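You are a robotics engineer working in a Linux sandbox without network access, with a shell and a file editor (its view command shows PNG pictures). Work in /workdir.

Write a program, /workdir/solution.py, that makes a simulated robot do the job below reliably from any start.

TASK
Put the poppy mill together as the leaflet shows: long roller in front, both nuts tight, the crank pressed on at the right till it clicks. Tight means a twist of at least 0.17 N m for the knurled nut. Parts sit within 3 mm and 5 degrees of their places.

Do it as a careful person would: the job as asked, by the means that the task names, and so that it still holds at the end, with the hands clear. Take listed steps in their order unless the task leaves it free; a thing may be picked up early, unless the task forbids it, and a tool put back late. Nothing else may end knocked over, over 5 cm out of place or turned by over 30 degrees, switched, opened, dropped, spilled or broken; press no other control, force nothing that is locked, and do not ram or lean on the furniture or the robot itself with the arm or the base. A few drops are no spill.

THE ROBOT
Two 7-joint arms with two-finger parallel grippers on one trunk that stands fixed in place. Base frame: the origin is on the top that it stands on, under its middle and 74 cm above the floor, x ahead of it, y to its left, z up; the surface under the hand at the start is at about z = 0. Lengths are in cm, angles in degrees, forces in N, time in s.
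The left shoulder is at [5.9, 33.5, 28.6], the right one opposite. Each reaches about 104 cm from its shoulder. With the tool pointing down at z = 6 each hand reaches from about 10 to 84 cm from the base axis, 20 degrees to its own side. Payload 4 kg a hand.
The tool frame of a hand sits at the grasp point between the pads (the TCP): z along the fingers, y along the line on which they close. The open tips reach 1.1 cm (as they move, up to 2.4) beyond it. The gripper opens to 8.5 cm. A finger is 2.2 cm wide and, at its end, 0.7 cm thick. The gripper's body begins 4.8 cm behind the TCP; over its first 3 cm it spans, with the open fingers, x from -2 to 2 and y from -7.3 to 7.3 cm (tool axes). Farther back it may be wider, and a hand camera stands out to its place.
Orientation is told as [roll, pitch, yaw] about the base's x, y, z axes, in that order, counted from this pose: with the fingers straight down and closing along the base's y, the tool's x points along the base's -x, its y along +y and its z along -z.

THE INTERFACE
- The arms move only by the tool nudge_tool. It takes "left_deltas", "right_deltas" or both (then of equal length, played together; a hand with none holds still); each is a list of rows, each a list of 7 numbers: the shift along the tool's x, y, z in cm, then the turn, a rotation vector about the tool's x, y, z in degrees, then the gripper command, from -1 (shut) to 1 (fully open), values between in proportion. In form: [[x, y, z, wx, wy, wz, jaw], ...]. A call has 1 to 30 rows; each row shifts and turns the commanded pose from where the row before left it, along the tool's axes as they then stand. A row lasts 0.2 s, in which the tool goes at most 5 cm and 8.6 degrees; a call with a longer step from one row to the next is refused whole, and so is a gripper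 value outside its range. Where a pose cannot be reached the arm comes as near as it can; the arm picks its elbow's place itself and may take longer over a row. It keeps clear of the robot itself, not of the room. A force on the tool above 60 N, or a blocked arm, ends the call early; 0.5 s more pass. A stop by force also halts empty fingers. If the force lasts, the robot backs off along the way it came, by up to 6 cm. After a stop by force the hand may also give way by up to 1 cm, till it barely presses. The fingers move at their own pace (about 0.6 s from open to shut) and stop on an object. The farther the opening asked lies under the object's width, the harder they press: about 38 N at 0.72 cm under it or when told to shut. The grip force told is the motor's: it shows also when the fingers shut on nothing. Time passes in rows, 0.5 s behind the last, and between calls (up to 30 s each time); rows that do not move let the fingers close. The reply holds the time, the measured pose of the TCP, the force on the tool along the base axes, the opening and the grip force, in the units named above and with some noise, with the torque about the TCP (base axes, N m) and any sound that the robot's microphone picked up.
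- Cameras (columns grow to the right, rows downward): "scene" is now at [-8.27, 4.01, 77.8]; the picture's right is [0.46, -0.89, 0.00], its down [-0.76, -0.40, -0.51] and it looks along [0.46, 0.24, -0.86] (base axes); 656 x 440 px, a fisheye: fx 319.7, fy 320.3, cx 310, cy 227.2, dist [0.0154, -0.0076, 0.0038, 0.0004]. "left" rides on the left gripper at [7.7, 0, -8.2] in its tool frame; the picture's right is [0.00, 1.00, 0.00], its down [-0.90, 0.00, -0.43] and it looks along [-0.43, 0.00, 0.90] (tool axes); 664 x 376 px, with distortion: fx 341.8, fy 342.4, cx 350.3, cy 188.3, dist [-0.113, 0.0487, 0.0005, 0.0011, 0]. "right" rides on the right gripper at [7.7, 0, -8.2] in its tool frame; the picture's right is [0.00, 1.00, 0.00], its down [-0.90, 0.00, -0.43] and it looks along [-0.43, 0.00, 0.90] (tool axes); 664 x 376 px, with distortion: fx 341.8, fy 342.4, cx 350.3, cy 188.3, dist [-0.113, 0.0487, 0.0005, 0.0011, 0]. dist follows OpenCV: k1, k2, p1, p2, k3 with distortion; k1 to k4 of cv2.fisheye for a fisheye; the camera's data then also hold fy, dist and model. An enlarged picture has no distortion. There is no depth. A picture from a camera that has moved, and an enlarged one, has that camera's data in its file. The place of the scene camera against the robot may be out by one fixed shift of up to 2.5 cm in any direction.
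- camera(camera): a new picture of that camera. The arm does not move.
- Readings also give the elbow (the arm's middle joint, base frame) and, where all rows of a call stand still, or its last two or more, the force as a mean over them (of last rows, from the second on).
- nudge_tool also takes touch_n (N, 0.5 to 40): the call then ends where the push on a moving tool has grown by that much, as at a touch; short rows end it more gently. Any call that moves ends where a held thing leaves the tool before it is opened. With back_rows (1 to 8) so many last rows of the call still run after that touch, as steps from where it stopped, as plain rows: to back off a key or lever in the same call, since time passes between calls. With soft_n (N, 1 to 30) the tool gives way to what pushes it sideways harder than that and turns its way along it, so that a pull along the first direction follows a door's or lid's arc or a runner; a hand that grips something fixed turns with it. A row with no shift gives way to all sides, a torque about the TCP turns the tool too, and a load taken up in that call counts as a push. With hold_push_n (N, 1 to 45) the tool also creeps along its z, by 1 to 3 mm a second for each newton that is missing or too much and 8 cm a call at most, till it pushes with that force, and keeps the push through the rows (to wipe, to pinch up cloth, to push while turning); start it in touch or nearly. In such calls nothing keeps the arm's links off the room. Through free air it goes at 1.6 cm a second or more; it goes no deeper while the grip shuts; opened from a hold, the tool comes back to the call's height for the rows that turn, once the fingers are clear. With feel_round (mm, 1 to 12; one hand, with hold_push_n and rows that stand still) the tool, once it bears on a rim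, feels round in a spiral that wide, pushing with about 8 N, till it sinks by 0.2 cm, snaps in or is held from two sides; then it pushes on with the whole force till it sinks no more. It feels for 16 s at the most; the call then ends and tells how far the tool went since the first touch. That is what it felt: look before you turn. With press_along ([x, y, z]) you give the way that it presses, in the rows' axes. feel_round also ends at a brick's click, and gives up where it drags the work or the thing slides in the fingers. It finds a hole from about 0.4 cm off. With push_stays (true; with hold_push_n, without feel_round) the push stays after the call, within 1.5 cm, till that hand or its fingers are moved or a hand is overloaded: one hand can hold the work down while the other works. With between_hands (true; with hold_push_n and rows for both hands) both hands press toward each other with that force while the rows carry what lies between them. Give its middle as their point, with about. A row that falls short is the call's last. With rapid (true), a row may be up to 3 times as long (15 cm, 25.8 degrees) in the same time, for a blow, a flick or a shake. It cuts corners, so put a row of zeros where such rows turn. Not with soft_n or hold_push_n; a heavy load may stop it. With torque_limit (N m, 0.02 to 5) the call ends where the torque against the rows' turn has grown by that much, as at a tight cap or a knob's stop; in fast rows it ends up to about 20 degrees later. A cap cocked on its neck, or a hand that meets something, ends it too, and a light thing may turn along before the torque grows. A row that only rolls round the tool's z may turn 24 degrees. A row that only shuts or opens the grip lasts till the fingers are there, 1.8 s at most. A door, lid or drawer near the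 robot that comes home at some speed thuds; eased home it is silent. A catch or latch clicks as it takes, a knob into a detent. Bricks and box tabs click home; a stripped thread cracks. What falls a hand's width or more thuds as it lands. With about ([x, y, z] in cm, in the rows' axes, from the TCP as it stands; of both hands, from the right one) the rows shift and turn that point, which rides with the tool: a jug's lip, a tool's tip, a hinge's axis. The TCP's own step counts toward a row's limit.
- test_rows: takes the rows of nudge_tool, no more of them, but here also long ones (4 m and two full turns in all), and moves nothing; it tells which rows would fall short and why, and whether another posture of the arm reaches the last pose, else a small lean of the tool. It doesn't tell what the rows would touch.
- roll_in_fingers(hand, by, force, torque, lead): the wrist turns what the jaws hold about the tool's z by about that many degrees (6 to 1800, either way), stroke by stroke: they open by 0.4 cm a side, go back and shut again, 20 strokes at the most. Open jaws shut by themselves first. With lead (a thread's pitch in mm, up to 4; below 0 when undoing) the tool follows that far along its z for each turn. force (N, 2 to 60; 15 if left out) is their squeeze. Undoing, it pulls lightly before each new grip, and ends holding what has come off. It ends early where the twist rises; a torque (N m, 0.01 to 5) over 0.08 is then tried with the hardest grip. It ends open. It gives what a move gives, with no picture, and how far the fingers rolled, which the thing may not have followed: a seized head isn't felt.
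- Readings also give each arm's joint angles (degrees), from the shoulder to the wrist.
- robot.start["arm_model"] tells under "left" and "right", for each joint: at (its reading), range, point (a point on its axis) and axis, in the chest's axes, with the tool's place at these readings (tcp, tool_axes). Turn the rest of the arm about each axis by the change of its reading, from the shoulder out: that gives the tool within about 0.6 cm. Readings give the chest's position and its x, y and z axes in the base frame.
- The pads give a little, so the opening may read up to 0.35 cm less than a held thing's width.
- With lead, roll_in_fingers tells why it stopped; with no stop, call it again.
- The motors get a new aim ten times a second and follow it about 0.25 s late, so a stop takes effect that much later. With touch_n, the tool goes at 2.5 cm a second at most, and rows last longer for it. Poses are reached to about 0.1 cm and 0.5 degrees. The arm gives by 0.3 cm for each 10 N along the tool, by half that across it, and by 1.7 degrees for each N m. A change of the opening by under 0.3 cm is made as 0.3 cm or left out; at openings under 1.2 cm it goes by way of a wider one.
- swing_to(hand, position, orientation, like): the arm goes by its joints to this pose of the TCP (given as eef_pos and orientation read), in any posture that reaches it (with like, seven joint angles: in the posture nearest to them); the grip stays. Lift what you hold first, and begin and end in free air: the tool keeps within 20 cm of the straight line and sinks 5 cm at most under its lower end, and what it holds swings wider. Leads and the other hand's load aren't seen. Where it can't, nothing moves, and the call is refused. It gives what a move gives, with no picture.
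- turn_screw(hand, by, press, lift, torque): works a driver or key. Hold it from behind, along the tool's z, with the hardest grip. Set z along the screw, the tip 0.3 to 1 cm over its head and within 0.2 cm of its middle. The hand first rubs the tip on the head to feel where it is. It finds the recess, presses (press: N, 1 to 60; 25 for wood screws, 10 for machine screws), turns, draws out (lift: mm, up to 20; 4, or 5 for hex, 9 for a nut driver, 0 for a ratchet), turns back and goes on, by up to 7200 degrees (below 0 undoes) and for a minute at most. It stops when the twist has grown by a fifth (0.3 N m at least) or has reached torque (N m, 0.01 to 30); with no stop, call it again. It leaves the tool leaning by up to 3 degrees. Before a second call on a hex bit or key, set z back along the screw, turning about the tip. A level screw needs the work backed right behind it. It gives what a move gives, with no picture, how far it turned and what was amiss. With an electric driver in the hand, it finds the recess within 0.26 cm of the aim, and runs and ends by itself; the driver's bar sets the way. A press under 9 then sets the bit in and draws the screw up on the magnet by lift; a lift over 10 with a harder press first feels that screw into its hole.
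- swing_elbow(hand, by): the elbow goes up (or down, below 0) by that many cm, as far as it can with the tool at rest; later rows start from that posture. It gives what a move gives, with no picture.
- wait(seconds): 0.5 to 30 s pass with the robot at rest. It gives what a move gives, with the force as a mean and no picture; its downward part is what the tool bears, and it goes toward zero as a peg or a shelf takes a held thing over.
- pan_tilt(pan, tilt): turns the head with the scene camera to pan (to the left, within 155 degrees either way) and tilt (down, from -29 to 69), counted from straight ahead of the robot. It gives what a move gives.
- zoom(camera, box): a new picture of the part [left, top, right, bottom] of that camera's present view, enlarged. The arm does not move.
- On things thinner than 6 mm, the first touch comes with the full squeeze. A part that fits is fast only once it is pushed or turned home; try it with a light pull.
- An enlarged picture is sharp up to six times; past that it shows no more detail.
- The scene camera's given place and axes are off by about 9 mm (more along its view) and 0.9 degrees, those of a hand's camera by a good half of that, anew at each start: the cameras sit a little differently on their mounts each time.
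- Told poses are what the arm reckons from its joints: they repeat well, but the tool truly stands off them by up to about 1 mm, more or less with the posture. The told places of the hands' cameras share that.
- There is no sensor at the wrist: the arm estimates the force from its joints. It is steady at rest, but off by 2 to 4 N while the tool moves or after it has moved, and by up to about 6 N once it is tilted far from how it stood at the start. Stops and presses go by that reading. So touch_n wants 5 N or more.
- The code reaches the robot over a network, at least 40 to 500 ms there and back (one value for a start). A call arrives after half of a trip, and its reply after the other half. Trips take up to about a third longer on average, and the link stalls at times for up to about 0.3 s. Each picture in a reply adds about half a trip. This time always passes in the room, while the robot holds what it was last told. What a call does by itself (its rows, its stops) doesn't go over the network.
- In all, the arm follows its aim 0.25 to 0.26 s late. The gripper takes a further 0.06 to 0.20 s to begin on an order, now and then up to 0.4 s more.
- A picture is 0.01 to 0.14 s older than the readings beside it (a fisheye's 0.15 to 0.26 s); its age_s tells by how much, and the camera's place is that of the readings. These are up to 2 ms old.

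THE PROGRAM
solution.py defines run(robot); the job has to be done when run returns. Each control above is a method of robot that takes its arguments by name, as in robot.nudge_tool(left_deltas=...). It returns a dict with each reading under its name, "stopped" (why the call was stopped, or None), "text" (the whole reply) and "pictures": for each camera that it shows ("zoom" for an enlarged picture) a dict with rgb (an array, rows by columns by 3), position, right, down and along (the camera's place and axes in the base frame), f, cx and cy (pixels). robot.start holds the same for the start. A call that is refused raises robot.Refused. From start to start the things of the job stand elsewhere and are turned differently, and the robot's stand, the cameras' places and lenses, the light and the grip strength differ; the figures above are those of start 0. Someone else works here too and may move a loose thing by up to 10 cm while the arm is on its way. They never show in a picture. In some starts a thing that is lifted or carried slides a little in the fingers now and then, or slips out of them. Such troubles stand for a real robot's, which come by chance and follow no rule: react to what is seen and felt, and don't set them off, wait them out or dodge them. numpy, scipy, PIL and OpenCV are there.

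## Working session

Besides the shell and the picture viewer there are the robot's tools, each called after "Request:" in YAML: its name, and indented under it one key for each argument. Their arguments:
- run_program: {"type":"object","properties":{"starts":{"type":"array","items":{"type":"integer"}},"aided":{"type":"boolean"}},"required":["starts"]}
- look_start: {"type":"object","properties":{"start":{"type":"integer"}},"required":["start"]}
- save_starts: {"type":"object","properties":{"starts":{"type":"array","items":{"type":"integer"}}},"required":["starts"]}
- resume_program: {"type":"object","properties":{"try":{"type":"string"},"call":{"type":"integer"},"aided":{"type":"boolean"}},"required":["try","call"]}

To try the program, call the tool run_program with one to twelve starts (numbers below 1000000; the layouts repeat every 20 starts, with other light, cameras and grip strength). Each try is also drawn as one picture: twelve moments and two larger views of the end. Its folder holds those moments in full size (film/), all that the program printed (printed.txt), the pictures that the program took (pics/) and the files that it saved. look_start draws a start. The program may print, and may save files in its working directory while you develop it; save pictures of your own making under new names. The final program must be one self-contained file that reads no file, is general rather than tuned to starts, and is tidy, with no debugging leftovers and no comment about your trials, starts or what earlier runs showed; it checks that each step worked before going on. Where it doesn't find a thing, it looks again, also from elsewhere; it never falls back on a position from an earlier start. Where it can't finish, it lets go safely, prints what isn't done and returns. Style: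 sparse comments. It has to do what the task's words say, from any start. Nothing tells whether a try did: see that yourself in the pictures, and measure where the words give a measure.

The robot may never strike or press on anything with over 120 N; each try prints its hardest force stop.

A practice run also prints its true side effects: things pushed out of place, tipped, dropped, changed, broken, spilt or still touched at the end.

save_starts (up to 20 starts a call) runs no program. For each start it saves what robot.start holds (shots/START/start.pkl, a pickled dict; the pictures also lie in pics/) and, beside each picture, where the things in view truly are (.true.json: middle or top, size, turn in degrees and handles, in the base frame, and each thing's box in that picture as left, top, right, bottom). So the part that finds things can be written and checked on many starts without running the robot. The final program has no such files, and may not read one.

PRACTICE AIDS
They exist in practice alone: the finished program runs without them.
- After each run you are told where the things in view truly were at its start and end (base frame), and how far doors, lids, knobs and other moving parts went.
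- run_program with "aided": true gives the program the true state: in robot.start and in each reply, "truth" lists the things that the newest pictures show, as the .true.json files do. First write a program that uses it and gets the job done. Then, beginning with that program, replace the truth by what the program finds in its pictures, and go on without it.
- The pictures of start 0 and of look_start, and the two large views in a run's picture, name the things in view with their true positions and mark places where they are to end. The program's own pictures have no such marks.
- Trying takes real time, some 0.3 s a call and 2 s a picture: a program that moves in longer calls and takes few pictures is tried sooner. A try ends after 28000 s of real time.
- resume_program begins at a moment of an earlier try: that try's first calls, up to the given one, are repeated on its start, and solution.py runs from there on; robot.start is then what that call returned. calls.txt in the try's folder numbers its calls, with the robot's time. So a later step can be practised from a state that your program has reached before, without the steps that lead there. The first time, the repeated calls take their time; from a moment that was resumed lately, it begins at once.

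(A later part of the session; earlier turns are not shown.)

```bash
cd /workdir; cat src/a_geom.py src/b_parts.py
```

```text
"""Puts the poppy mill together. Lengths are in cm, angles in degrees, poses are 4 x 4 matrices."""
import collections
import contextlib
import functools
import itertools
import re

import cv2
import numpy as np
from scipy.spatial import ConvexHull, cKDTree
from scipy.spatial.transform import Rotation


# ---------------------------------------------------------------- poses

def pose(shift=(0, 0, 0), turn=(0, 0, 0)):
    T = np.eye(4)
    T[:3, :3] = cv2.Rodrigues(np.radians(np.asarray(turn, float)))[0]
    T[:3, 3] = shift
    return T


def at(x=0.0, y=0.0, z=0.0):
    return pose((x, y, z))


def rot_x(angle):
    return pose(turn=(angle, 0, 0))


def rot_y(angle):
    return pose(turn=(0, angle, 0))


def rot_z(angle):
    return pose(turn=(0, 0, angle))


def inv(T):
    out = np.eye(4)
    out[:3, :3] = T[:3, :3].T
    out[:3, 3] = -T[:3, :3].T @ T[:3, 3]
    return out


def apply(T, points):
    return np.asarray(points, float) @ T[:3, :3].T + T[:3, 3]


def shifted(T, by):
    out = T.copy()
    out[:3, 3] += by
    return out


def turn_of(T):
    return Rotation.from_matrix(T[:3, :3]).as_rotvec(degrees=True)


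def apart(A, B):
    return np.linalg.norm(A[:3, 3] - B[:3, 3]), np.linalg.norm(turn_of(inv(A) @ B))


def unit(v):
    return v / np.maximum(np.linalg.norm(v, axis=-1, keepdims=True), 1e-9)


# ---------------------------------------------------------------- meshes

def rect(x0, x1, y0, y1, z):
    return [(x0, y0, z), (x1, y0, z), (x1, y1, z), (x0, y1, z)]


def loft(rings, colour, place=np.eye(4)):
    return apply(place, np.array(rings, float)), colour


def box(xs, ys, zs, colour):
    return loft([rect(*sorted(xs), *sorted(ys), z) for z in sorted(zs)], colour)


def trunk(profile, colour):
    return loft([rect(-x, x, -y, y, z) for x, y, z in profile], colour)


def lathe(profile, colour, place=np.eye(4), n=24):
    a = np.arange(n) * 2 * np.pi / n
    grow = 2 / (1 + np.cos(np.pi / n))
    return loft([np.c_[grow * r * np.cos(a), grow * r * np.sin(a), np.full(n, z)] for r, z in profile], colour, place)


def prism(outline, ys, colour):
    """An outline in x and z, counterclockwise, drawn out along y."""
    return loft([[(x, y, z) for x, z in outline] for y in sorted(ys, reverse=True)], colour)


class Shape:
    def __init__(self, solids):
        verts, faces, colours, base = [], [], [], 0
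        for rings, colour in solids:
            k, n = rings.shape[:2]
            ids = base + np.arange(k * n).reshape(k, n)
            new = [ids[0, ::-1], ids[-1]]
            new += [np.array([ids[i, j], ids[i, (j + 1) % n], ids[i + 1, (j + 1) % n], ids[i + 1, j]])
                    for i in range(k - 1) for j in range(n)]
            verts.append(rings.reshape(-1, 3))
            faces += new
            colours += [colour] * len(new)
            base += k * n
        self.verts = V = np.vstack(verts)
        self.colours = np.array(colours)
        self.tris = np.array([(f[0], f[i], f[i + 1]) for f in faces for i in range(1, len(f) - 1)])
        self.owner = np.repeat(np.arange(len(faces)), [len(f) - 2 for f in faces])
        span = np.cross(V[self.tris[:, 1]] - V[self.tris[:, 0]], V[self.tris[:, 2]] - V[self.tris[:, 0]])
        total = np.zeros((len(faces), 3))
        np.add.at(total, self.owner, span)
        self.normals = unit(total)
        self.offsets = np.sum(self.normals * V[[f[0] for f in faces]], 1)
        self.areas = np.sum(span * self.normals[self.owner], 1) / 2
        sides = {(f[i - 1], f[i]): k for k, f in enumerate(faces) for i in range(len(f))}
        self.edges = np.array([(a, b, k, sides[b, a]) for (a, b), k in sides.items() if a < b])
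        self.sharp = np.sum(self.normals[self.edges[:, 2]] * self.normals[self.edges[:, 3]], 1) < 0.8
        self.middle = (V.min(0) + V.max(0)) / 2
        self.radius = np.linalg.norm(V - self.middle, axis=1).max()
        self.skins = {}

    def outline(self, eye, step):
        """Evenly spread spots on the edges that face the eye: vertex, vertex, share."""
        front = self.normals @ eye > self.offsets
        a, b, left, right = self.edges.T
        seen = (front[left] != front[right]) | (self.sharp & front[left])
        a, b = a[seen], b[seen]
        length = np.linalg.norm(self.verts[b] - self.verts[a], axis=1)
        ends = np.cumsum(length)
        spots = np.arange(step / 2, ends[-1], step)
        k = np.searchsorted(ends, spots)
        return a[k], b[k], 1 - (ends[k] - spots) / length[k]

    def hides(self, eye, points, slack=0.06):
        out = np.zeros(len(points), bool)
        rays = points - eye
        reach = np.linalg.norm(rays, axis=1)
        near = np.linalg.norm(np.cross(rays, self.middle - eye), axis=1) < self.radius * reach
        front = (self.normals @ eye > self.offsets)[self.owner]
        if not near.any() or not front.any():
            return out
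        rays = (rays[near] * (1 - slack / reach[near])[:, None]).astype(np.float32)
        a, b, c = (self.verts[self.tris[front, i]] - eye for i in range(3))
        sign = np.sign(self.areas[front])
        face = self.owner[front]
        hit = rays @ self.normals[face].T.astype(np.float32) < self.offsets[face] - self.normals[face] @ eye
        for p, q in ((a, b), (b, c), (c, a)):
            hit &= rays @ (np.cross(p, q) * sign[:, None]).T.astype(np.float32) < 0
        out[near] = hit @ sign > 0.5
        return out

    def skin(self, step):
        """Points spread over the surface, and the face of each."""
        if step not in self.skins:
            ends = np.cumsum(np.abs(self.areas))
            k = np.searchsorted(ends, np.arange(step ** 2 / 2, ends[-1], step ** 2))
            k = k[self.areas[k] > 0]
            w = np.arange(len(k))[:, None] * [0.7548777, 0.5698403] % 1
            w = np.where(w.sum(1, keepdims=True) > 1, 1 - w, w)
            a, b, c = (self.verts[self.tris[k, i]] for i in range(3))
            self.skins[step] = a + (b - a) * w[:, :1] + (c - a) * w[:, 1:], self.owner[k]
        return self.skins[step]

    def corners(self):
        return self.verts[ConvexHull(self.verts).vertices]

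    def cloud(self):
        step = max(0.5, self.radius / 20)
        ends = self.verts[self.edges[self.sharp, :2]]
        rims = [np.linspace(a, b, int(np.linalg.norm(b - a) / (0.6 * step)) + 1, endpoint=False) for a, b in ends]
        return np.vstack([self.skin(step)[0], self.verts] + rims)


# ---------------------------------------------------------------- the mill and its parts
# The body's frame lies on the table under its middle: x to its back, y to its left.

FLOOR, WALL_TOP, SLOT_X, AXLE_Z, STUD_Y, STUD_TOP, LEDGE_Z = 1.2, 12.17, 1.86, 9.57, 5.7, 14.05, 11.55
KEEPER_LEG, KEEPER_TOP, HOPPER_TOP, COVER_LIP, AXLE_END, CRANK_SEAT = 2.04, 3.2, 8.45, 0.79, 9.0, 7.35
KEEPER_Z, NUT_Z, SCUTTLE_X, PITCH, TIGHT = 10.2, 13.4, -0.38, 0.1, 0.27
ALONG_Y = rot_x(-90)
Z = np.array([0.0, 0.0, 1.0])


def slotted_wall(half, foot, top, slot_x, slot_z, ys):
    outline = [(-half, foot), (half, foot), (half, top)]
    for x in (slot_x, -slot_x):
        outline += [(x + 0.65, top), (x + 0.45, top - 0.2), (x + 0.45, slot_z),
                    (x - 0.45, slot_z), (x - 0.45, top - 0.2), (x - 0.65, top)]
    return prism(outline + [(-half, top)], ys, "wood")


def body_solids():
    solids = [box((-6.8, 6.8), (-7, 7), (0, FLOOR), "wood"), box((5.6, 6.8), (-4, 4), (FLOOR, 6.5), "wood")]
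    for y in (1, -1):
        solids += [slotted_wall(6.8, FLOOR, WALL_TOP, SLOT_X, AXLE_Z - 0.4, (4 * y, 7 * y)),
                   lathe([(0.3, WALL_TOP), (0.3, STUD_TOP - 0.1), (0.2, STUD_TOP)], "steel", at(y=STUD_Y * y), 12),
                   box((-1.15, 1.15), (7 * y, 9.16 * y), (0, 0.27), "steel")]
        for x in (1, -1):
            solids += [box((4.46 * x, 6.8 * x), (2.84 * y, 4 * y), (10.38, LEDGE_Z), "steel"),
                       box((6.16 * x, 6.8 * x), (2.84 * y, 4 * y), (LEDGE_Z, 12.42), "steel")]
    return solids


def roller_solids(end):
    return [lathe([(1.65, -3.9), (1.8, -3.75), (1.8, 3.75), (1.65, 3.9)], "stone", ALONG_Y, 36),
            lathe([(0.4, 3.9), (0.4, 6.1), (0.3, 6.2)], "steel", ALONG_Y, 12),
            lathe([(0.3, -end), (0.4, 0.1 - end), (0.4, -3.9)], "steel", ALONG_Y, 12)]


def keeper_solids():
    legs = [prism([(x - 0.27, 0), (x + 0.27, 0), (x + 0.39, 0.16), (x + 0.39, KEEPER_LEG), (x - 0.39, KEEPER_LEG),
                   (x - 0.39, 0.16)], (-1.19, 1.19), "black") for x in (SLOT_X, -SLOT_X)]
    return legs + [box((-3.38, 3.38), (-1.19, 1.19), (KEEPER_LEG, KEEPER_TOP), "black"),
                   lathe([(0.35, KEEPER_LEG - 0.001), (0.35, KEEPER_TOP + 0.001)], "black", n=16)]


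def tip_reach(opening):
    return np.sqrt(5.715 ** 2 - (opening / 2 - 0.59) ** 2) - 3.19


def pinches(spot, across, width, depths, cost=0.0):
    """Grips that close along one line, from all round it: tool pose in the part's frame, width, cost."""
    across = np.array(across, float)
    first = np.cross(across, [1, 0, 0] if abs(across[2]) > 0.9 else [0, 0, 1])
    out = []
    for sign, angle, (rank, depth) in itertools.product((1, -1), range(0, 360, 15), enumerate(depths)):
        z = apply(pose(turn=across * angle), unit(first))
        G = np.eye(4)
        G[:3, :3] = np.c_[np.cross(sign * across, z), sign * across, z]
        G[:3, 3] = spot + z * (depth - tip_reach(width))
        out.append((G, width, cost + 0.6 * rank))
    return out


def round_pinches(spot, width, depths, step, cost=0.0):
    return [grip for a in np.radians(np.arange(0, 180, step))
            for grip in pinches(spot, (np.cos(a), np.sin(a), 0), width, depths, cost)]


Grips = collections.namedtuple("Grips", "poses widths costs family")


class Kind:
    """turns: how many turns about z look alike. lies: the ways it can lie on the table, the usual ones first.
    shaky: lies that only a fall leads to. tipped: slants at which it may be let go, to drop into its usual lie."""

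    def __init__(self, solids, colour, turns=1, lies=(np.eye(4),), usual=1, shaky=(), tipped=(), grips=(), perch=None):
        self.shape, self.colour, self.turns, self.usual, self.pinches = Shape(solids), colour, turns, usual, grips
        self.lies, self.tipped = [self.set_down(T) for T in lies], [self.set_down(T) for T in tipped]
        self.alike = [rot_z(360 * k / turns) for k in range(turns)]
        self.on_table = self.lies[:usual] + self.tipped + self.lies[usual:]
        self.lies += [self.set_down(T) for T in shaky]
        if perch:
            self.lies = [at(z=perch)] + self.lies
            self.alike = [rot_y(angle) @ T for angle in range(0, 360, 15) for T in self.alike]

    def set_down(self, T):
        return shifted(T, -apply(T, self.shape.middle) * [1, 1, 0] - Z * apply(T, self.shape.verts)[:, 2].min())

    def is_tipped(self, T):
        return any(np.allclose(T[2], slant[2]) for slant in self.tipped)

    def grips(self):
        """The pinches that leave room for the hand: poses, widths, costs, and a number shared by those that are alike."""
        roomy = [(G, width, cost) for G, width, cost in self.pinches
                 if box_gap(apply(inv(G), self.shape.cloud), hand_boxes(min(width + 0.5, 8.5))) > 0.05]
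        poses, widths, costs = (np.array(column) for column in zip(*roomy))
        marks = np.sin((np.array(self.alike)[:, None] @ poses).reshape(-1, len(poses), 16) @ np.sqrt(np.arange(2, 18))).sum(0)
        return Grips(poses, widths, costs, np.unique(marks.round(6), return_inverse=True)[1])

    def slants(self):
        """Tilts about its middle, some 30 degrees apart, for a part that has fallen on something."""
        heights = np.linspace(1, -1, 150)
        turns, ups = 2.39996 * np.arange(150), []
        for up in np.c_[np.sqrt(1 - heights ** 2)[:, None] * np.c_[np.cos(turns), np.sin(turns)], heights]:
            if all(other @ S[:3, :3] @ up < 0.87 for other in ups for S in self.alike):
                ups.append(up)
        return [pose(turn=Rotation.align_vectors(Z, up)[0].as_rotvec(degrees=True)) @ at(*-self.shape.middle) for up in ups]


UP, OVER, SIDE, END = np.eye(4), rot_x(180), rot_x(90), rot_y(90)
ROLLER_GRIPS = ([(ALONG_Y @ G, width, cost) for G, width, cost in round_pinches((0, 0, 0), 3.6, (0.9, 0.6), 15)]
                + pinches((0, 0, 0), (0, 1, 0), 7.8, (-0.58,), 2))
KINDS = {
    "body": Kind(body_solids(), "wood"),
    "leaflet": Kind([prism([(-9.65, 0), (-9.3, 0), (4.2, 26.35), (3.85, 26.5)], (-21, 21), "paper"),
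                     box((-9.2, 9.65), (-21, 21), (0, 0.3), "paper")], "paper"),
    "rest": Kind([box((-6.2, 6.2), (-5.6, 5.6), (0, 0.45), "wood")]
                 + [slotted_wall(6.2, 0.45, 3.15, 3.6, 2.38, (4.2 * y, 5.6 * y)) for y in (1, -1)], "wood", 2),
    "scuttle": Kind(
        [trunk([(5.94, 3.78, 0), (5.94, 3.78, 4.9), (5.52, 3.41, 4.9), (5.52, 3.41, 0.42)], "walnut"),
         lathe([(0.56, 0), (0.56, 0.76), (0.95, 1.14), (0.95, 2.08), (0.77, 2.21)], "brass",
               at(-5.94, 0, 2.77) @ rot_y(-90), 16)],
        "walnut", 1, (UP, SIDE, rot_x(-90), OVER, END),
        grips=pinches((-5.77, 0, 4.4), (1, 0, 0), 0.45, (0.45,)) + pinches((0, 0, 3.2), (0, 1, 0), 7.7, (0.9,), 0.5)
        + pinches((5.77, 0, 3.7), (1, 0, 0), 0.45, (0.8,), 1)
        + [g for y in (1, -1) for g in pinches((-0.5, 3.62 * y, 3.7), (0, 1, 0), 0.45, (0.8,), 1)
           + pinches((0, 3.5 * y, 2.45), (0, 0, 1), 4.9, (1.2,), 1)]),
    "long roller": Kind(roller_solids(AXLE_END), "stone", 1, grips=ROLLER_GRIPS, perch=2.78),
    "short roller": Kind(roller_solids(6.2), "stone", 2, grips=ROLLER_GRIPS, perch=2.78),
    "keeper": Kind(keeper_solids(), "black", 2, (UP, rot_y(59.5), SIDE, OVER), shaky=(END,),
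                   grips=pinches((0, 0, 2.7), (0, 1, 0), 2.4, (0.5, 0.3))
                   + pinches((0, 0, 2.7), (1, 0, 0), 6.8, (0.5, 0.3), 1.5) + pinches((0, 0, 0.8), (1, 0, 0), 4.5, (0.5,), 1.5)
                   + [g for x in (1, -1) for z in (1.1, 2.4) for g in pinches((SLOT_X * x, 0, z), (0, 1, 0), 2.4, (0.6,), 1.5)]),
    "nut": Kind([lathe([(0.33, 0.6), (0.33, 0), (0.8, 0), (0.8, 0.505), (1.255, 0.505), (1.255, 1.6), (0.33, 1.6), (0.33, 0.61)],
                       "brass")],
                "brass", 24, (UP, SIDE, OVER), shaky=(rot_x(48),),
                grips=round_pinches((0, 0, 1), 2.45, (0.7, 0.45), 15)
                + [g for z in (0.6, 1.25) for g in round_pinches((0, 0, z), 2.45, (0.45,), 15, 1)]),
    "crank": Kind(
        [lathe([(0.42, 1.5), (0.42, 0), (1.08, 0), (1.08, 2.05), (0.93, 2.19)], "red"),
         box((0.89, 7.56), (-0.76, 0.76), (0.02, 0.54), "red"),
         lathe([(0.58, 0.54), (0.99, 1.51), (0.99, 5.53), (0.68, 5.79)], "wood", at(6.69))],
        "red", 1, (rot_x(89), rot_x(-89), UP), 3,
        grips=pinches((0, 0, 1.8), (1, 0, 0), 2.2, (0.85, 0.6)) + pinches((0, 0, 1.3), (1, 0, 0), 2.2, (0.6,))
        + pinches((0, 0, 1.3), (0, 1, 0), 2.2, (0.9, 0.6)) + pinches((0, 0, 1.8), (0, 1, 0), 2.2, (0.85,), 0.3)
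        + pinches((3.5, 0, 0.28), (0, 0, 1), 0.52, (0.6, 0.3), 1)),
    "hopper": Kind(
        [trunk([(5.94, 3.88, 0), (5.94, 3.88, 0.38)], "steel"),
         trunk([(1.56, 3.88, 0.38), (5.59, 3.88, 7.28), (5.59, 3.88, HOPPER_TOP), (5.29, 3.58, HOPPER_TOP),
                (5.29, 3.58, 7.25), (1.27, 3.56, 0.4)], "steel")],
        "steel", 2, (UP, rot_y(92.5), SIDE, OVER),
        grips=pinches((0, 0, 7.2), (0, 1, 0), 7.8, (1.1,))
        + [g for y in (1, -1) for g in pinches((0, 3.73 * y, 7.2), (0, 1, 0), 0.3, (0.9,), 1)]
        + [g for x, z in ((0, 1.8), (3, 6.5), (-3, 6.5)) for g in pinches((x, 0, z), (0, 1, 0), 7.8, (1.1,), 1)]
        + [g for x in (1, -1) for y in (1, -1) for g in pinches((4.6 * x, 2.5 * y, 0.19), (0, 0, 1), 0.38, (0.8,), 1.5)]),
    "cover": Kind(
        [trunk([(5.15, 3.45, 0), (5.15, 3.45, COVER_LIP)], "wood"), trunk([(5.8, 4.1, COVER_LIP), (5.8, 4.1, 1.23)], "wood"),
         lathe([(0.81, 1.23), (1.09, 1.94), (1.09, 3.15), (0.8, 3.47)], "wood")],
        "wood", 2, (UP, rot_x(146), rot_y(156)), shaky=(OVER,), tipped=(rot_x(35), rot_y(28)),
        grips=round_pinches((0, 0, 2.55), 2.2, (1.0, 0.7), 15) + pinches((0, 0, 0.3), (0, 1, 0), 6.9, (0.35,), 2)
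        + [g for x, y in ((0, 2.8), (0, -2.8), (4.4, 0), (-4.4, 0)) for g in pinches((x, y, 0.61), (0, 0, 1), 1.23, (0.7,), 2)]),
}
AXLE_STUB = Shape([lathe([(0.3, -AXLE_END), (0.4, 0.1 - AXLE_END), (0.4, -6.6)], "steel", ALONG_Y, 12)])
PARTS = {name: KINDS[name.rstrip(" 12")] for name in (
    "body", "leaflet", "scuttle", "crank", "long roller", "short roller", "rest", "cover", "hopper", "nut 1", "nut 2",
    "keeper 1", "keeper 2")}


# ---------------------------------------------------------------- the robot's shape

UPPER_ARM, FOREARM, WRIST = 42.08, 31.43, 30.95
POST = [lathe([(4.7, 0), (4.7, 4.6)], "black"), box((-3.5, 3.5), (-3.5, 3.5), (4.6, 9), "black"),
        box((-9, 7.6), (-2.9, 2.9), (9, 10.9), "black"),
        loft([rect(-2.8, 1.2, -2, 2, 10.9), rect(-12, -8, -2, 2, 45)], "black")]
UPPER_ARM_SHAPE = Shape([lathe([(7, 0), (6.5, UPPER_ARM + 5)], "paper", n=12)])
FOREARM_SHAPE = Shape([lathe([(6, 0), (5, FOREARM + 4)], "paper", n=12)])


def column(x, y):
    return [lathe([(5.2, 0), (5.2, 20), (6.5, 24), (6.5, 35)], "paper", at(x, y)),
            box((x - 7.5, x), (y - 3.8, y + 3.8), (0, 14), "paper")]


def pad_shapes(opening):
    """The pads, and a sleeve over the part of them that the knuckles may hide."""
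    tip, y = tip_reach(opening), opening / 2
    outline = [(-1.1, tip - 3.74), (1.1, tip - 3.74), (1.1, tip - 0.44), (0.97, tip - 0.13), (0.66, tip),
               (-0.66, tip), (-0.97, tip - 0.13), (-1.1, tip - 0.44)]
    pads = [prism(outline, (s * (y + a), s * (y + b)), "black") for s in (1, -1) for a, b in ((0, 0.153), (0.153, 0.667))]
    sleeves = [box((-1.3, 1.05), (s * (y - 0.1), s * (y + 0.8)), (tip - 4, tip - 2.5), "black") for s in (1, -1)]
    return Shape(pads), Shape(sleeves)


def hand_boxes(opening):
    """Rows of x, y and z limits in the tool's frame, for the half with y above 0; the finger comes first."""
    tip, y = tip_reach(opening), opening / 2
    return np.array([
        (-0.8, 0.8, y, y + 0.7, tip - 0.3, tip), (-1.1, 1.1, y, y + 0.7, tip - 3.75, tip - 0.25),
        (-0.75, 0.75, y + 0.7, y + 1.35, tip - 3.4, tip - 0.6), (-1.4, 1.4, y + 0.2, y + 1.5, tip - 5.2, tip - 3.3),
        (-1.4, 1.4, y + 1.5, y + 3.2, tip - 5.4, tip - 3.8), (-2, 2, 0.3, max(y + 3.2, 5.3), -6, tip - 5.2),
        (-2, 2, 0, 7.3, -8.5, -4.8), (-3.8, 3.8, 0, 3.8, -22, -8.5), (-6.1, -3.7, 0, 1.9, -11.6, -7.4),
        (3.7, 9.8, 0, 1.5, -12.5, -7.6), (3.7, 8.2, 0, 4.7, -16.6, -13.4), (-4.5, 4.5, 0, 4.5, -34, -22)])


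@functools.lru_cache(64)
def hand_shape(opening, boxes=None):
    return Shape([box(b[0:2], s * b[2:4], b[4:6], "black") for b in hand_boxes(opening)[:boxes] for s in (1, -1)])
```

```bash
cd /workdir; cat src/d_arm.py
```

```text
# ---------------------------------------------------------------- the arms

DOWN = rot_y(180)
SHUT = 0.0


class Trouble(Exception):
    """A step didn't go as it should."""


def dot(a, b):
    return np.sum(a * b, -1)


def angle_about(axis, a, b):
    return np.degrees(np.arctan2(dot(np.cross(a, b), axis), dot(a, b)))


def tilt_of(T):
    return np.degrees(np.arccos(np.clip(-T[..., 2, 2], -1, 1)))


def pointing(start, end):
    return pose(start, Rotation.align_vectors(end - start, Z)[0].as_rotvec(degrees=True))


def line(A, B, step=2.0, turn=6.0):
    """Poses on the straight way from A to B, without A."""
    distance, angle = apart(A, B)
    n = int(max(distance / step, angle / turn)) + 1
    shift, spin = (B[:3, 3] - A[:3, 3]) / n, turn_of(inv(A) @ B) / n
    return [shifted(A @ pose(turn=spin * k), shift * k) for k in range(1, n + 1)]


class Arm:
    def __init__(self, robot, side):
        self.robot, self.side = robot, side
        joints = robot.start["arm_model"][side]["point"]
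        self.shoulder = np.array([joints[0][0], joints[0][1], joints[1][2]]) + robot.start["chest position"]
        self.outward = np.sign(self.shoulder[1])
        self.read(robot.start)
        self.asked, self.held, self.hold, self.way_out = self.opening, None, None, []
        self.parked, self.slipped, self.failed = False, False, []
        self.camera = Camera(side, [0.5] * 3 + [0.5] * 3)
        self.lens = robot.start["pictures"][side]
        self.mount = inv(self.T) @ told_pose(self.lens)

    def read(self, reply):
        value = {key: np.array(reply[f"{self.side}_{key}"], float)
                 for key in ("eef_pos", "orientation", "opening", "elbow", "joint angles")}
        self.T = at(*value["eef_pos"])
        self.T[:3, :3] = Rotation.from_euler("xyz", value["orientation"], degrees=True).as_matrix() @ DOWN[:3, :3]
        self.opening, self.elbow, self.joints = float(value["opening"]), value["elbow"], value["joint angles"]
        return reply

    def links(self, wrist, tool):
        """With the elbow up: its place, the wrist's axis, and how far the joints are from their limits."""
        span = wrist - self.shoulder
        reach, out = np.linalg.norm(span, axis=-1), unit(span)
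        across = unit(np.cross(Z, out))
        foot = ((UPPER_ARM ** 2 - FOREARM ** 2 + reach ** 2) / (2 * reach))[..., None]
        elbow = self.shoulder + out * foot + np.cross(out, across) * np.sqrt(np.maximum(UPPER_ARM ** 2 - foot ** 2, 0))
        fore = unit(wrist - elbow)
        hinge = unit(np.cross(fore, tool))
        bend = np.degrees(np.arccos(np.clip(dot(fore, tool), -1, 1)))
        lean = np.degrees(np.arcsin(np.clip(dot(elbow - self.shoulder, np.cross(across, Z)) / UPPER_ARM, -1, 1)))
        play = [3 * (reach - 25.5), 4 * (72.5 - reach), 3 * (lean - 5), 114 - bend, bend - 8, 150 - np.abs(angle_about(fore, across, hinge))]
        return elbow, hinge, np.min(play, axis=0)

    def posture(self, T):
        """Elbow, wrist, the hand's roll and the play left to the joints' limits, for one pose or many."""
        tool = T[..., :3, 2]
        wrist = T[..., :3, 3] - WRIST * tool
        elbow, hinge, play = self.links(wrist, tool)
        roll = angle_about(tool, hinge, T[..., :3, 1]) % 360
        return elbow, wrist, roll, np.minimum(play, 160 - np.abs(roll - 180))

    def settings(self, T):
        """The wrist's bearing, distance and height from the shoulder, the tool's direction, the hand's roll."""
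        _, wrist, roll, _ = self.posture(T)
        x, y, _ = wrist - self.shoulder
        return np.r_[np.arctan2(y, x), np.hypot(x, y), wrist[2], T[:3, 2], roll]

    def pose_for(self, settings):
        s = np.asarray(settings, float)
        wrist = np.stack([self.shoulder[0] + s[..., 1] * np.cos(s[..., 0]),
                          self.shoulder[1] + s[..., 1] * np.sin(s[..., 0]), s[..., 2]], -1)
        tool, roll = unit(s[..., 3:6]), np.radians(s[..., 6:])
        hinge = self.links(wrist, tool)[1]
        y = hinge * np.cos(roll) + np.cross(tool, hinge) * np.sin(roll)
        T = np.zeros(s.shape[:-1] + (4, 4))
        T[..., :3, :] = np.stack([np.cross(y, tool), y, tool, wrist + WRIST * tool], -1)
        T[..., 3, 3] = 1
        return T

    def sweep(self, A, B, step=3.5, turn=7.5):
        """Poses from A to B round the shoulder, so that the last joint keeps off its stop."""
        a, b = self.settings(A), self.settings(B)
        fine = self.pose_for(np.linspace(a, b, 100))
        moved = np.linalg.norm(np.diff(fine[:, :3, 3], axis=0), axis=1)
        turned = np.degrees(np.arccos(np.clip((np.sum(fine[:-1, :3, :3] * fine[1:, :3, :3], (1, 2)) - 1) / 2, -1, 1)))
        effort = np.r_[0, np.cumsum(np.maximum(moved / step, turned / turn) + 1e-9)]
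        marks = np.linspace(0, effort[-1], int(effort[-1]) + 2)[1:]
        return list(self.pose_for(a + np.interp(marks, effort, np.linspace(0, 1, 100))[:, None] * (b - a)))

    def solids(self):
        wrist = self.T[:3, 3] - WRIST * self.T[:3, 2]
        return [(UPPER_ARM_SHAPE, pointing(self.shoulder, self.elbow)), (FOREARM_SHAPE, pointing(self.elbow, wrist)),
                (hand_shape(round(self.opening, 1)), self.T)]

    def rows(self, path):
        jaw = float(np.clip(self.asked / 4.26 - 1, -1, 1))
        steps = [inv(A) @ B for A, B in zip([self.T] + path, path)]
        return [[*map(float, D[:3, 3]), *map(float, turn_of(D)), jaw] for D in steps]

    def can_follow(self, path):
        keep = np.unique(np.linspace(-1, len(path) - 1, 30).astype(int)[1:].clip(0))
        try:
            reply = self.robot.test_rows(**{f"{self.side}_deltas": self.rows([path[k] for k in keep])})
        except self.robot.Refused:
            return False
        return not any("fall short" in key for key in reply)

    def nudge(self, path, **options):
        self.parked = False
        reply = self.read(self.robot.nudge_tool(**{f"{self.side}_deltas": self.rows(path)}, **options))
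        stopped = reply["stopped"] or ""
        if self.held and ("left the tool" in stopped or self.opening < 0.03):
            self.slipped = True
            raise Trouble(f"the {self.held} slipped out of the fingers")
        if "blocked" in stopped:
            self.failed += [path[-1]] * 2
            raise Trouble(f"the {self.side} arm met something")
        return reply

    def follow(self, path):
        for part in np.array_split(np.arange(len(path)), len(path) // 30 + 1):
            goal, reply = path[part[-1]], self.nudge([path[k] for k in part])
            if not reply["stopped"] and 0.7 < apart(self.T, goal)[0] < 3:
                reply = self.nudge(line(self.T, goal))
            distance, angle = apart(self.T, goal)
            if reply["stopped"] or distance > 1 or angle > 4:
                raise Trouble(f"the {self.side} arm was held up: {reply['stopped'] or 'out of reach'}")

    def straighten(self):
        """With the hand high up and pointing down, brings the arm to the posture that the plans reckon with."""
        bearing, *_, roll = self.settings(self.T)
        like = np.array([-self.outward * np.degrees(bearing), 10, 0, 72, 0, 98, self.outward * (roll - 180)])
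        if np.abs(like - self.joints).max() > 35:
            orientation = Rotation.from_matrix((self.T @ inv(DOWN))[:3, :3]).as_euler("xyz", degrees=True)
            self.read(self.robot.swing_to(hand=self.side, position=self.T[:3, 3].tolist(),
                                          orientation=orientation.tolist(), like=like.tolist()))

    def unwind(self):
        """Turns the last joint back from its stop."""
        back = self.outward * (np.clip(self.joints[6], -70, 70) - self.joints[6])
        if abs(back) > 20:
            self.follow([self.T @ rot_z(turn) for turn in np.linspace(0, back, int(abs(back) / 20) + 2)[1:]])

    def raise_elbow(self):
        """Swings the elbow as high as it goes; tells whether it had strayed from there."""
        before = self.elbow
        with contextlib.suppress(self.robot.Refused):
            self.read(self.robot.swing_elbow(hand=self.side, by=20.0))
        return np.linalg.norm(self.elbow - before) > 1

    def go(self, T, step=2.0):
        self.follow(line(self.T, T, step))

    def feel(self, T, force, step=0.4):
        """Goes toward T till it touches something; tells how far short of T it stopped."""
        distance = apart(self.T, T)[0]
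        way = unit(T[:3, 3] - self.T[:3, 3])
        self.nudge(line(self.T, T, max(step, distance / 29)), touch_n=force)
        return float(way @ (T[:3, 3] - self.T[:3, 3]))

    def press(self, way, forces):
        """Presses ever harder till something clicks, then eases off; tells whether it did."""
        def push(force, rows):
            return self.nudge([self.T] * rows, hold_push_n=force, press_along=(way @ self.T[:3, :3]).tolist())

        clicked = any(sound in ("snap", "click") for force in forces for sound in re.findall(r"\w+", push(force, 12).get("heard", "")))
        push(6, 8)
        return clicked

    def roll(self, by, torque):
        """Screws on what is between the fingers; tells whether the twist reached the torque."""
        reply = self.read(self.robot.roll_in_fingers(hand=self.side, by=float(by), torque=torque, lead=10 * PITCH))
        self.asked = self.opening
        self.unwind()
        return "torque asked" in (reply["stopped"] or "")

    def set_jaws(self, opening):
        self.asked = opening
        self.nudge([self.T])

    def picture(self, points=None):
        """An enlarged picture that takes in the points, or else all that the hand's camera sees."""
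        lens = self.lens
        size = np.array(lens["rgb"].shape[1::-1])
        low, high = np.zeros(2), size
        if points is not None:
            q = apply(inv(self.T @ self.mount @ self.camera.fix.T), points)
            rays = np.c_[np.clip(q[:, :2] / np.maximum(q[:, 2:], 1), -1.2, 1.2), np.ones(len(q))]
            matrix = np.array([[lens["f"], 0, lens["cx"]], [0, lens["fy"], lens["cy"]], [0, 0, 1]])
            uv = cv2.projectPoints(rays, np.zeros(3), np.zeros(3), matrix, np.array(lens["dist"], float))[0][:, 0]
            uv = np.clip(uv, 0, size)
            half = size * np.clip(np.max(np.ptp(uv, axis=0) / size), 0.25, 1) / 2
            middle = np.clip((uv.min(0) + uv.max(0)) / 2, half, size - half)
            low, high = middle - half, middle + half
        shot = self.robot.zoom(camera=self.side, box=[int(round(v)) for v in (*low, *high)])["pictures"]["zoom"]
        self.T = told_pose(shot) @ inv(self.mount)
        return View(shot, self.camera, self.T)


# ---------------------------------------------------------------- keeping clear

FAR = 3.0


def box_gap(points, boxes):
    q = np.c_[points[:, 0], np.abs(points[:, 1]), points[:, 2]]
    low, high = boxes[:, ::2], boxes[:, 1::2]
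    q = q[np.all((q > low.min(0) - FAR) & (q < high.max(0) + FAR), axis=1)][:, None].astype(np.float32)
    if not len(q):
        return FAR
    out = np.maximum(np.maximum(low.astype(np.float32) - q, q - high.astype(np.float32)), 0)
    return min(FAR, float(np.sqrt(np.min(np.einsum("ijk,ijk->ij", out, out)))))


class Room:
    """Things, and planes such as the table and the wall, that an arm has to keep clear of."""

    def __init__(self, things, planes):
        self.points = np.vstack([apply(T, shape.cloud) for shape, T in things] + [[0, 0, -99]])
        self.tree, self.planes = cKDTree(self.points), np.array(planes, float).reshape(-1, 4)

    def plane_gap(self, points):
        return np.min(points @ self.planes[:, :3].T + self.planes[:, 3], initial=99)

    def gap(self, points, radius=0.0):
        points = np.reshape(points, (-1, 3))
        near = self.tree.query(points, distance_upper_bound=FAR + radius)[0].min()
        return min(FAR, near - radius, self.plane_gap(points) - radius)

    def hand_gap(self, T, opening):
        corners = apply(T, hand_shape(round(opening, 1)).corners)
        return min(self.plane_gap(corners), box_gap(apply(inv(T), self.points), hand_boxes(opening)))

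    def arm_gap(self, arm, T):
        elbow, wrist, _, _ = arm.posture(T)
        joints = np.vstack([np.linspace(elbow, wrist, 7), wrist + 6 * T[:3, 2]])
        return self.gap(joints, 6.0)

    def whole_gap(self, arm, T):
        gaps = [self.hand_gap(T, max(arm.opening, arm.asked)), self.arm_gap(arm, T)]
        if arm.held:
            gaps.append(self.gap(apply(T @ arm.hold, PARTS[arm.held].shape.cloud[::3])))
        return min(gaps)


def detours(arm, A, B):
    """Ways from A to B as lists of legs, the plain ones first."""
    yield [arm.sweep(A, B)]
    ends = []
    for back, height in itertools.product((0, 8), range(12, 50, 6)):
        a, b = (shifted(T, Z * max(0, height - T[2, 3])) for T in (A @ at(z=-back), B @ at(z=-back)))
        ends.append((a, b))
        yield [line(A, a, 3), arm.sweep(a, b), line(b, B, 3)]
    random = np.random.default_rng(1)
    for _ in range(300):
        a, b = (ends[random.integers(len(ends))][k] if random.random() < 0.7 else T for k, T in enumerate((A, B)))
        mean = (arm.settings(a) + arm.settings(b)) / 2
        via = arm.pose_for([mean[0] + random.normal(0, 0.4), random.uniform(32, 58), random.uniform(42, 72),
                            *random.normal(-Z, 0.2), np.clip(mean[6] + random.normal(0, 40), 40, 320)])
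        yield [line(A, a, 3), arm.sweep(a, via), arm.sweep(via, b), line(b, B, 3)]


def routes(arm, goal, room):
    ends = [(T, 0.6 * room.whole_gap(arm, T) - 0.05, min(0, arm.posture(T)[3] - 1)) for T in (arm.T, goal)]
    for legs in detours(arm, arm.T, goal):
        legs = [leg for leg, A in zip(legs, [arm.T] + [leg[-1] for leg in legs]) if max(apart(A, leg[-1])) > 0.01]
        path = sum(legs, [])
        if path and arm.posture(np.array(path))[3].min() < min(play for _, _, play in ends):
            continue
        needs = [min([2.2] + [gap + 0.15 * np.linalg.norm(T[:2, 3] - E[:2, 3]) + 0.02 * abs(T[2, 3] - E[2, 3])
                              for E, gap, _ in ends]) for T in path]
        order = sorted(range(len(path)), key=lambda k: k * 0.618 % 1)
        if all(room.whole_gap(arm, path[k]) >= needs[k] for k in order):
            yield legs


def route(arm, goal, room):
    options = itertools.islice(routes(arm, goal, room), 8)
    return next((legs for legs in options if not legs or arm.can_follow(sum(legs, []))), None)
```

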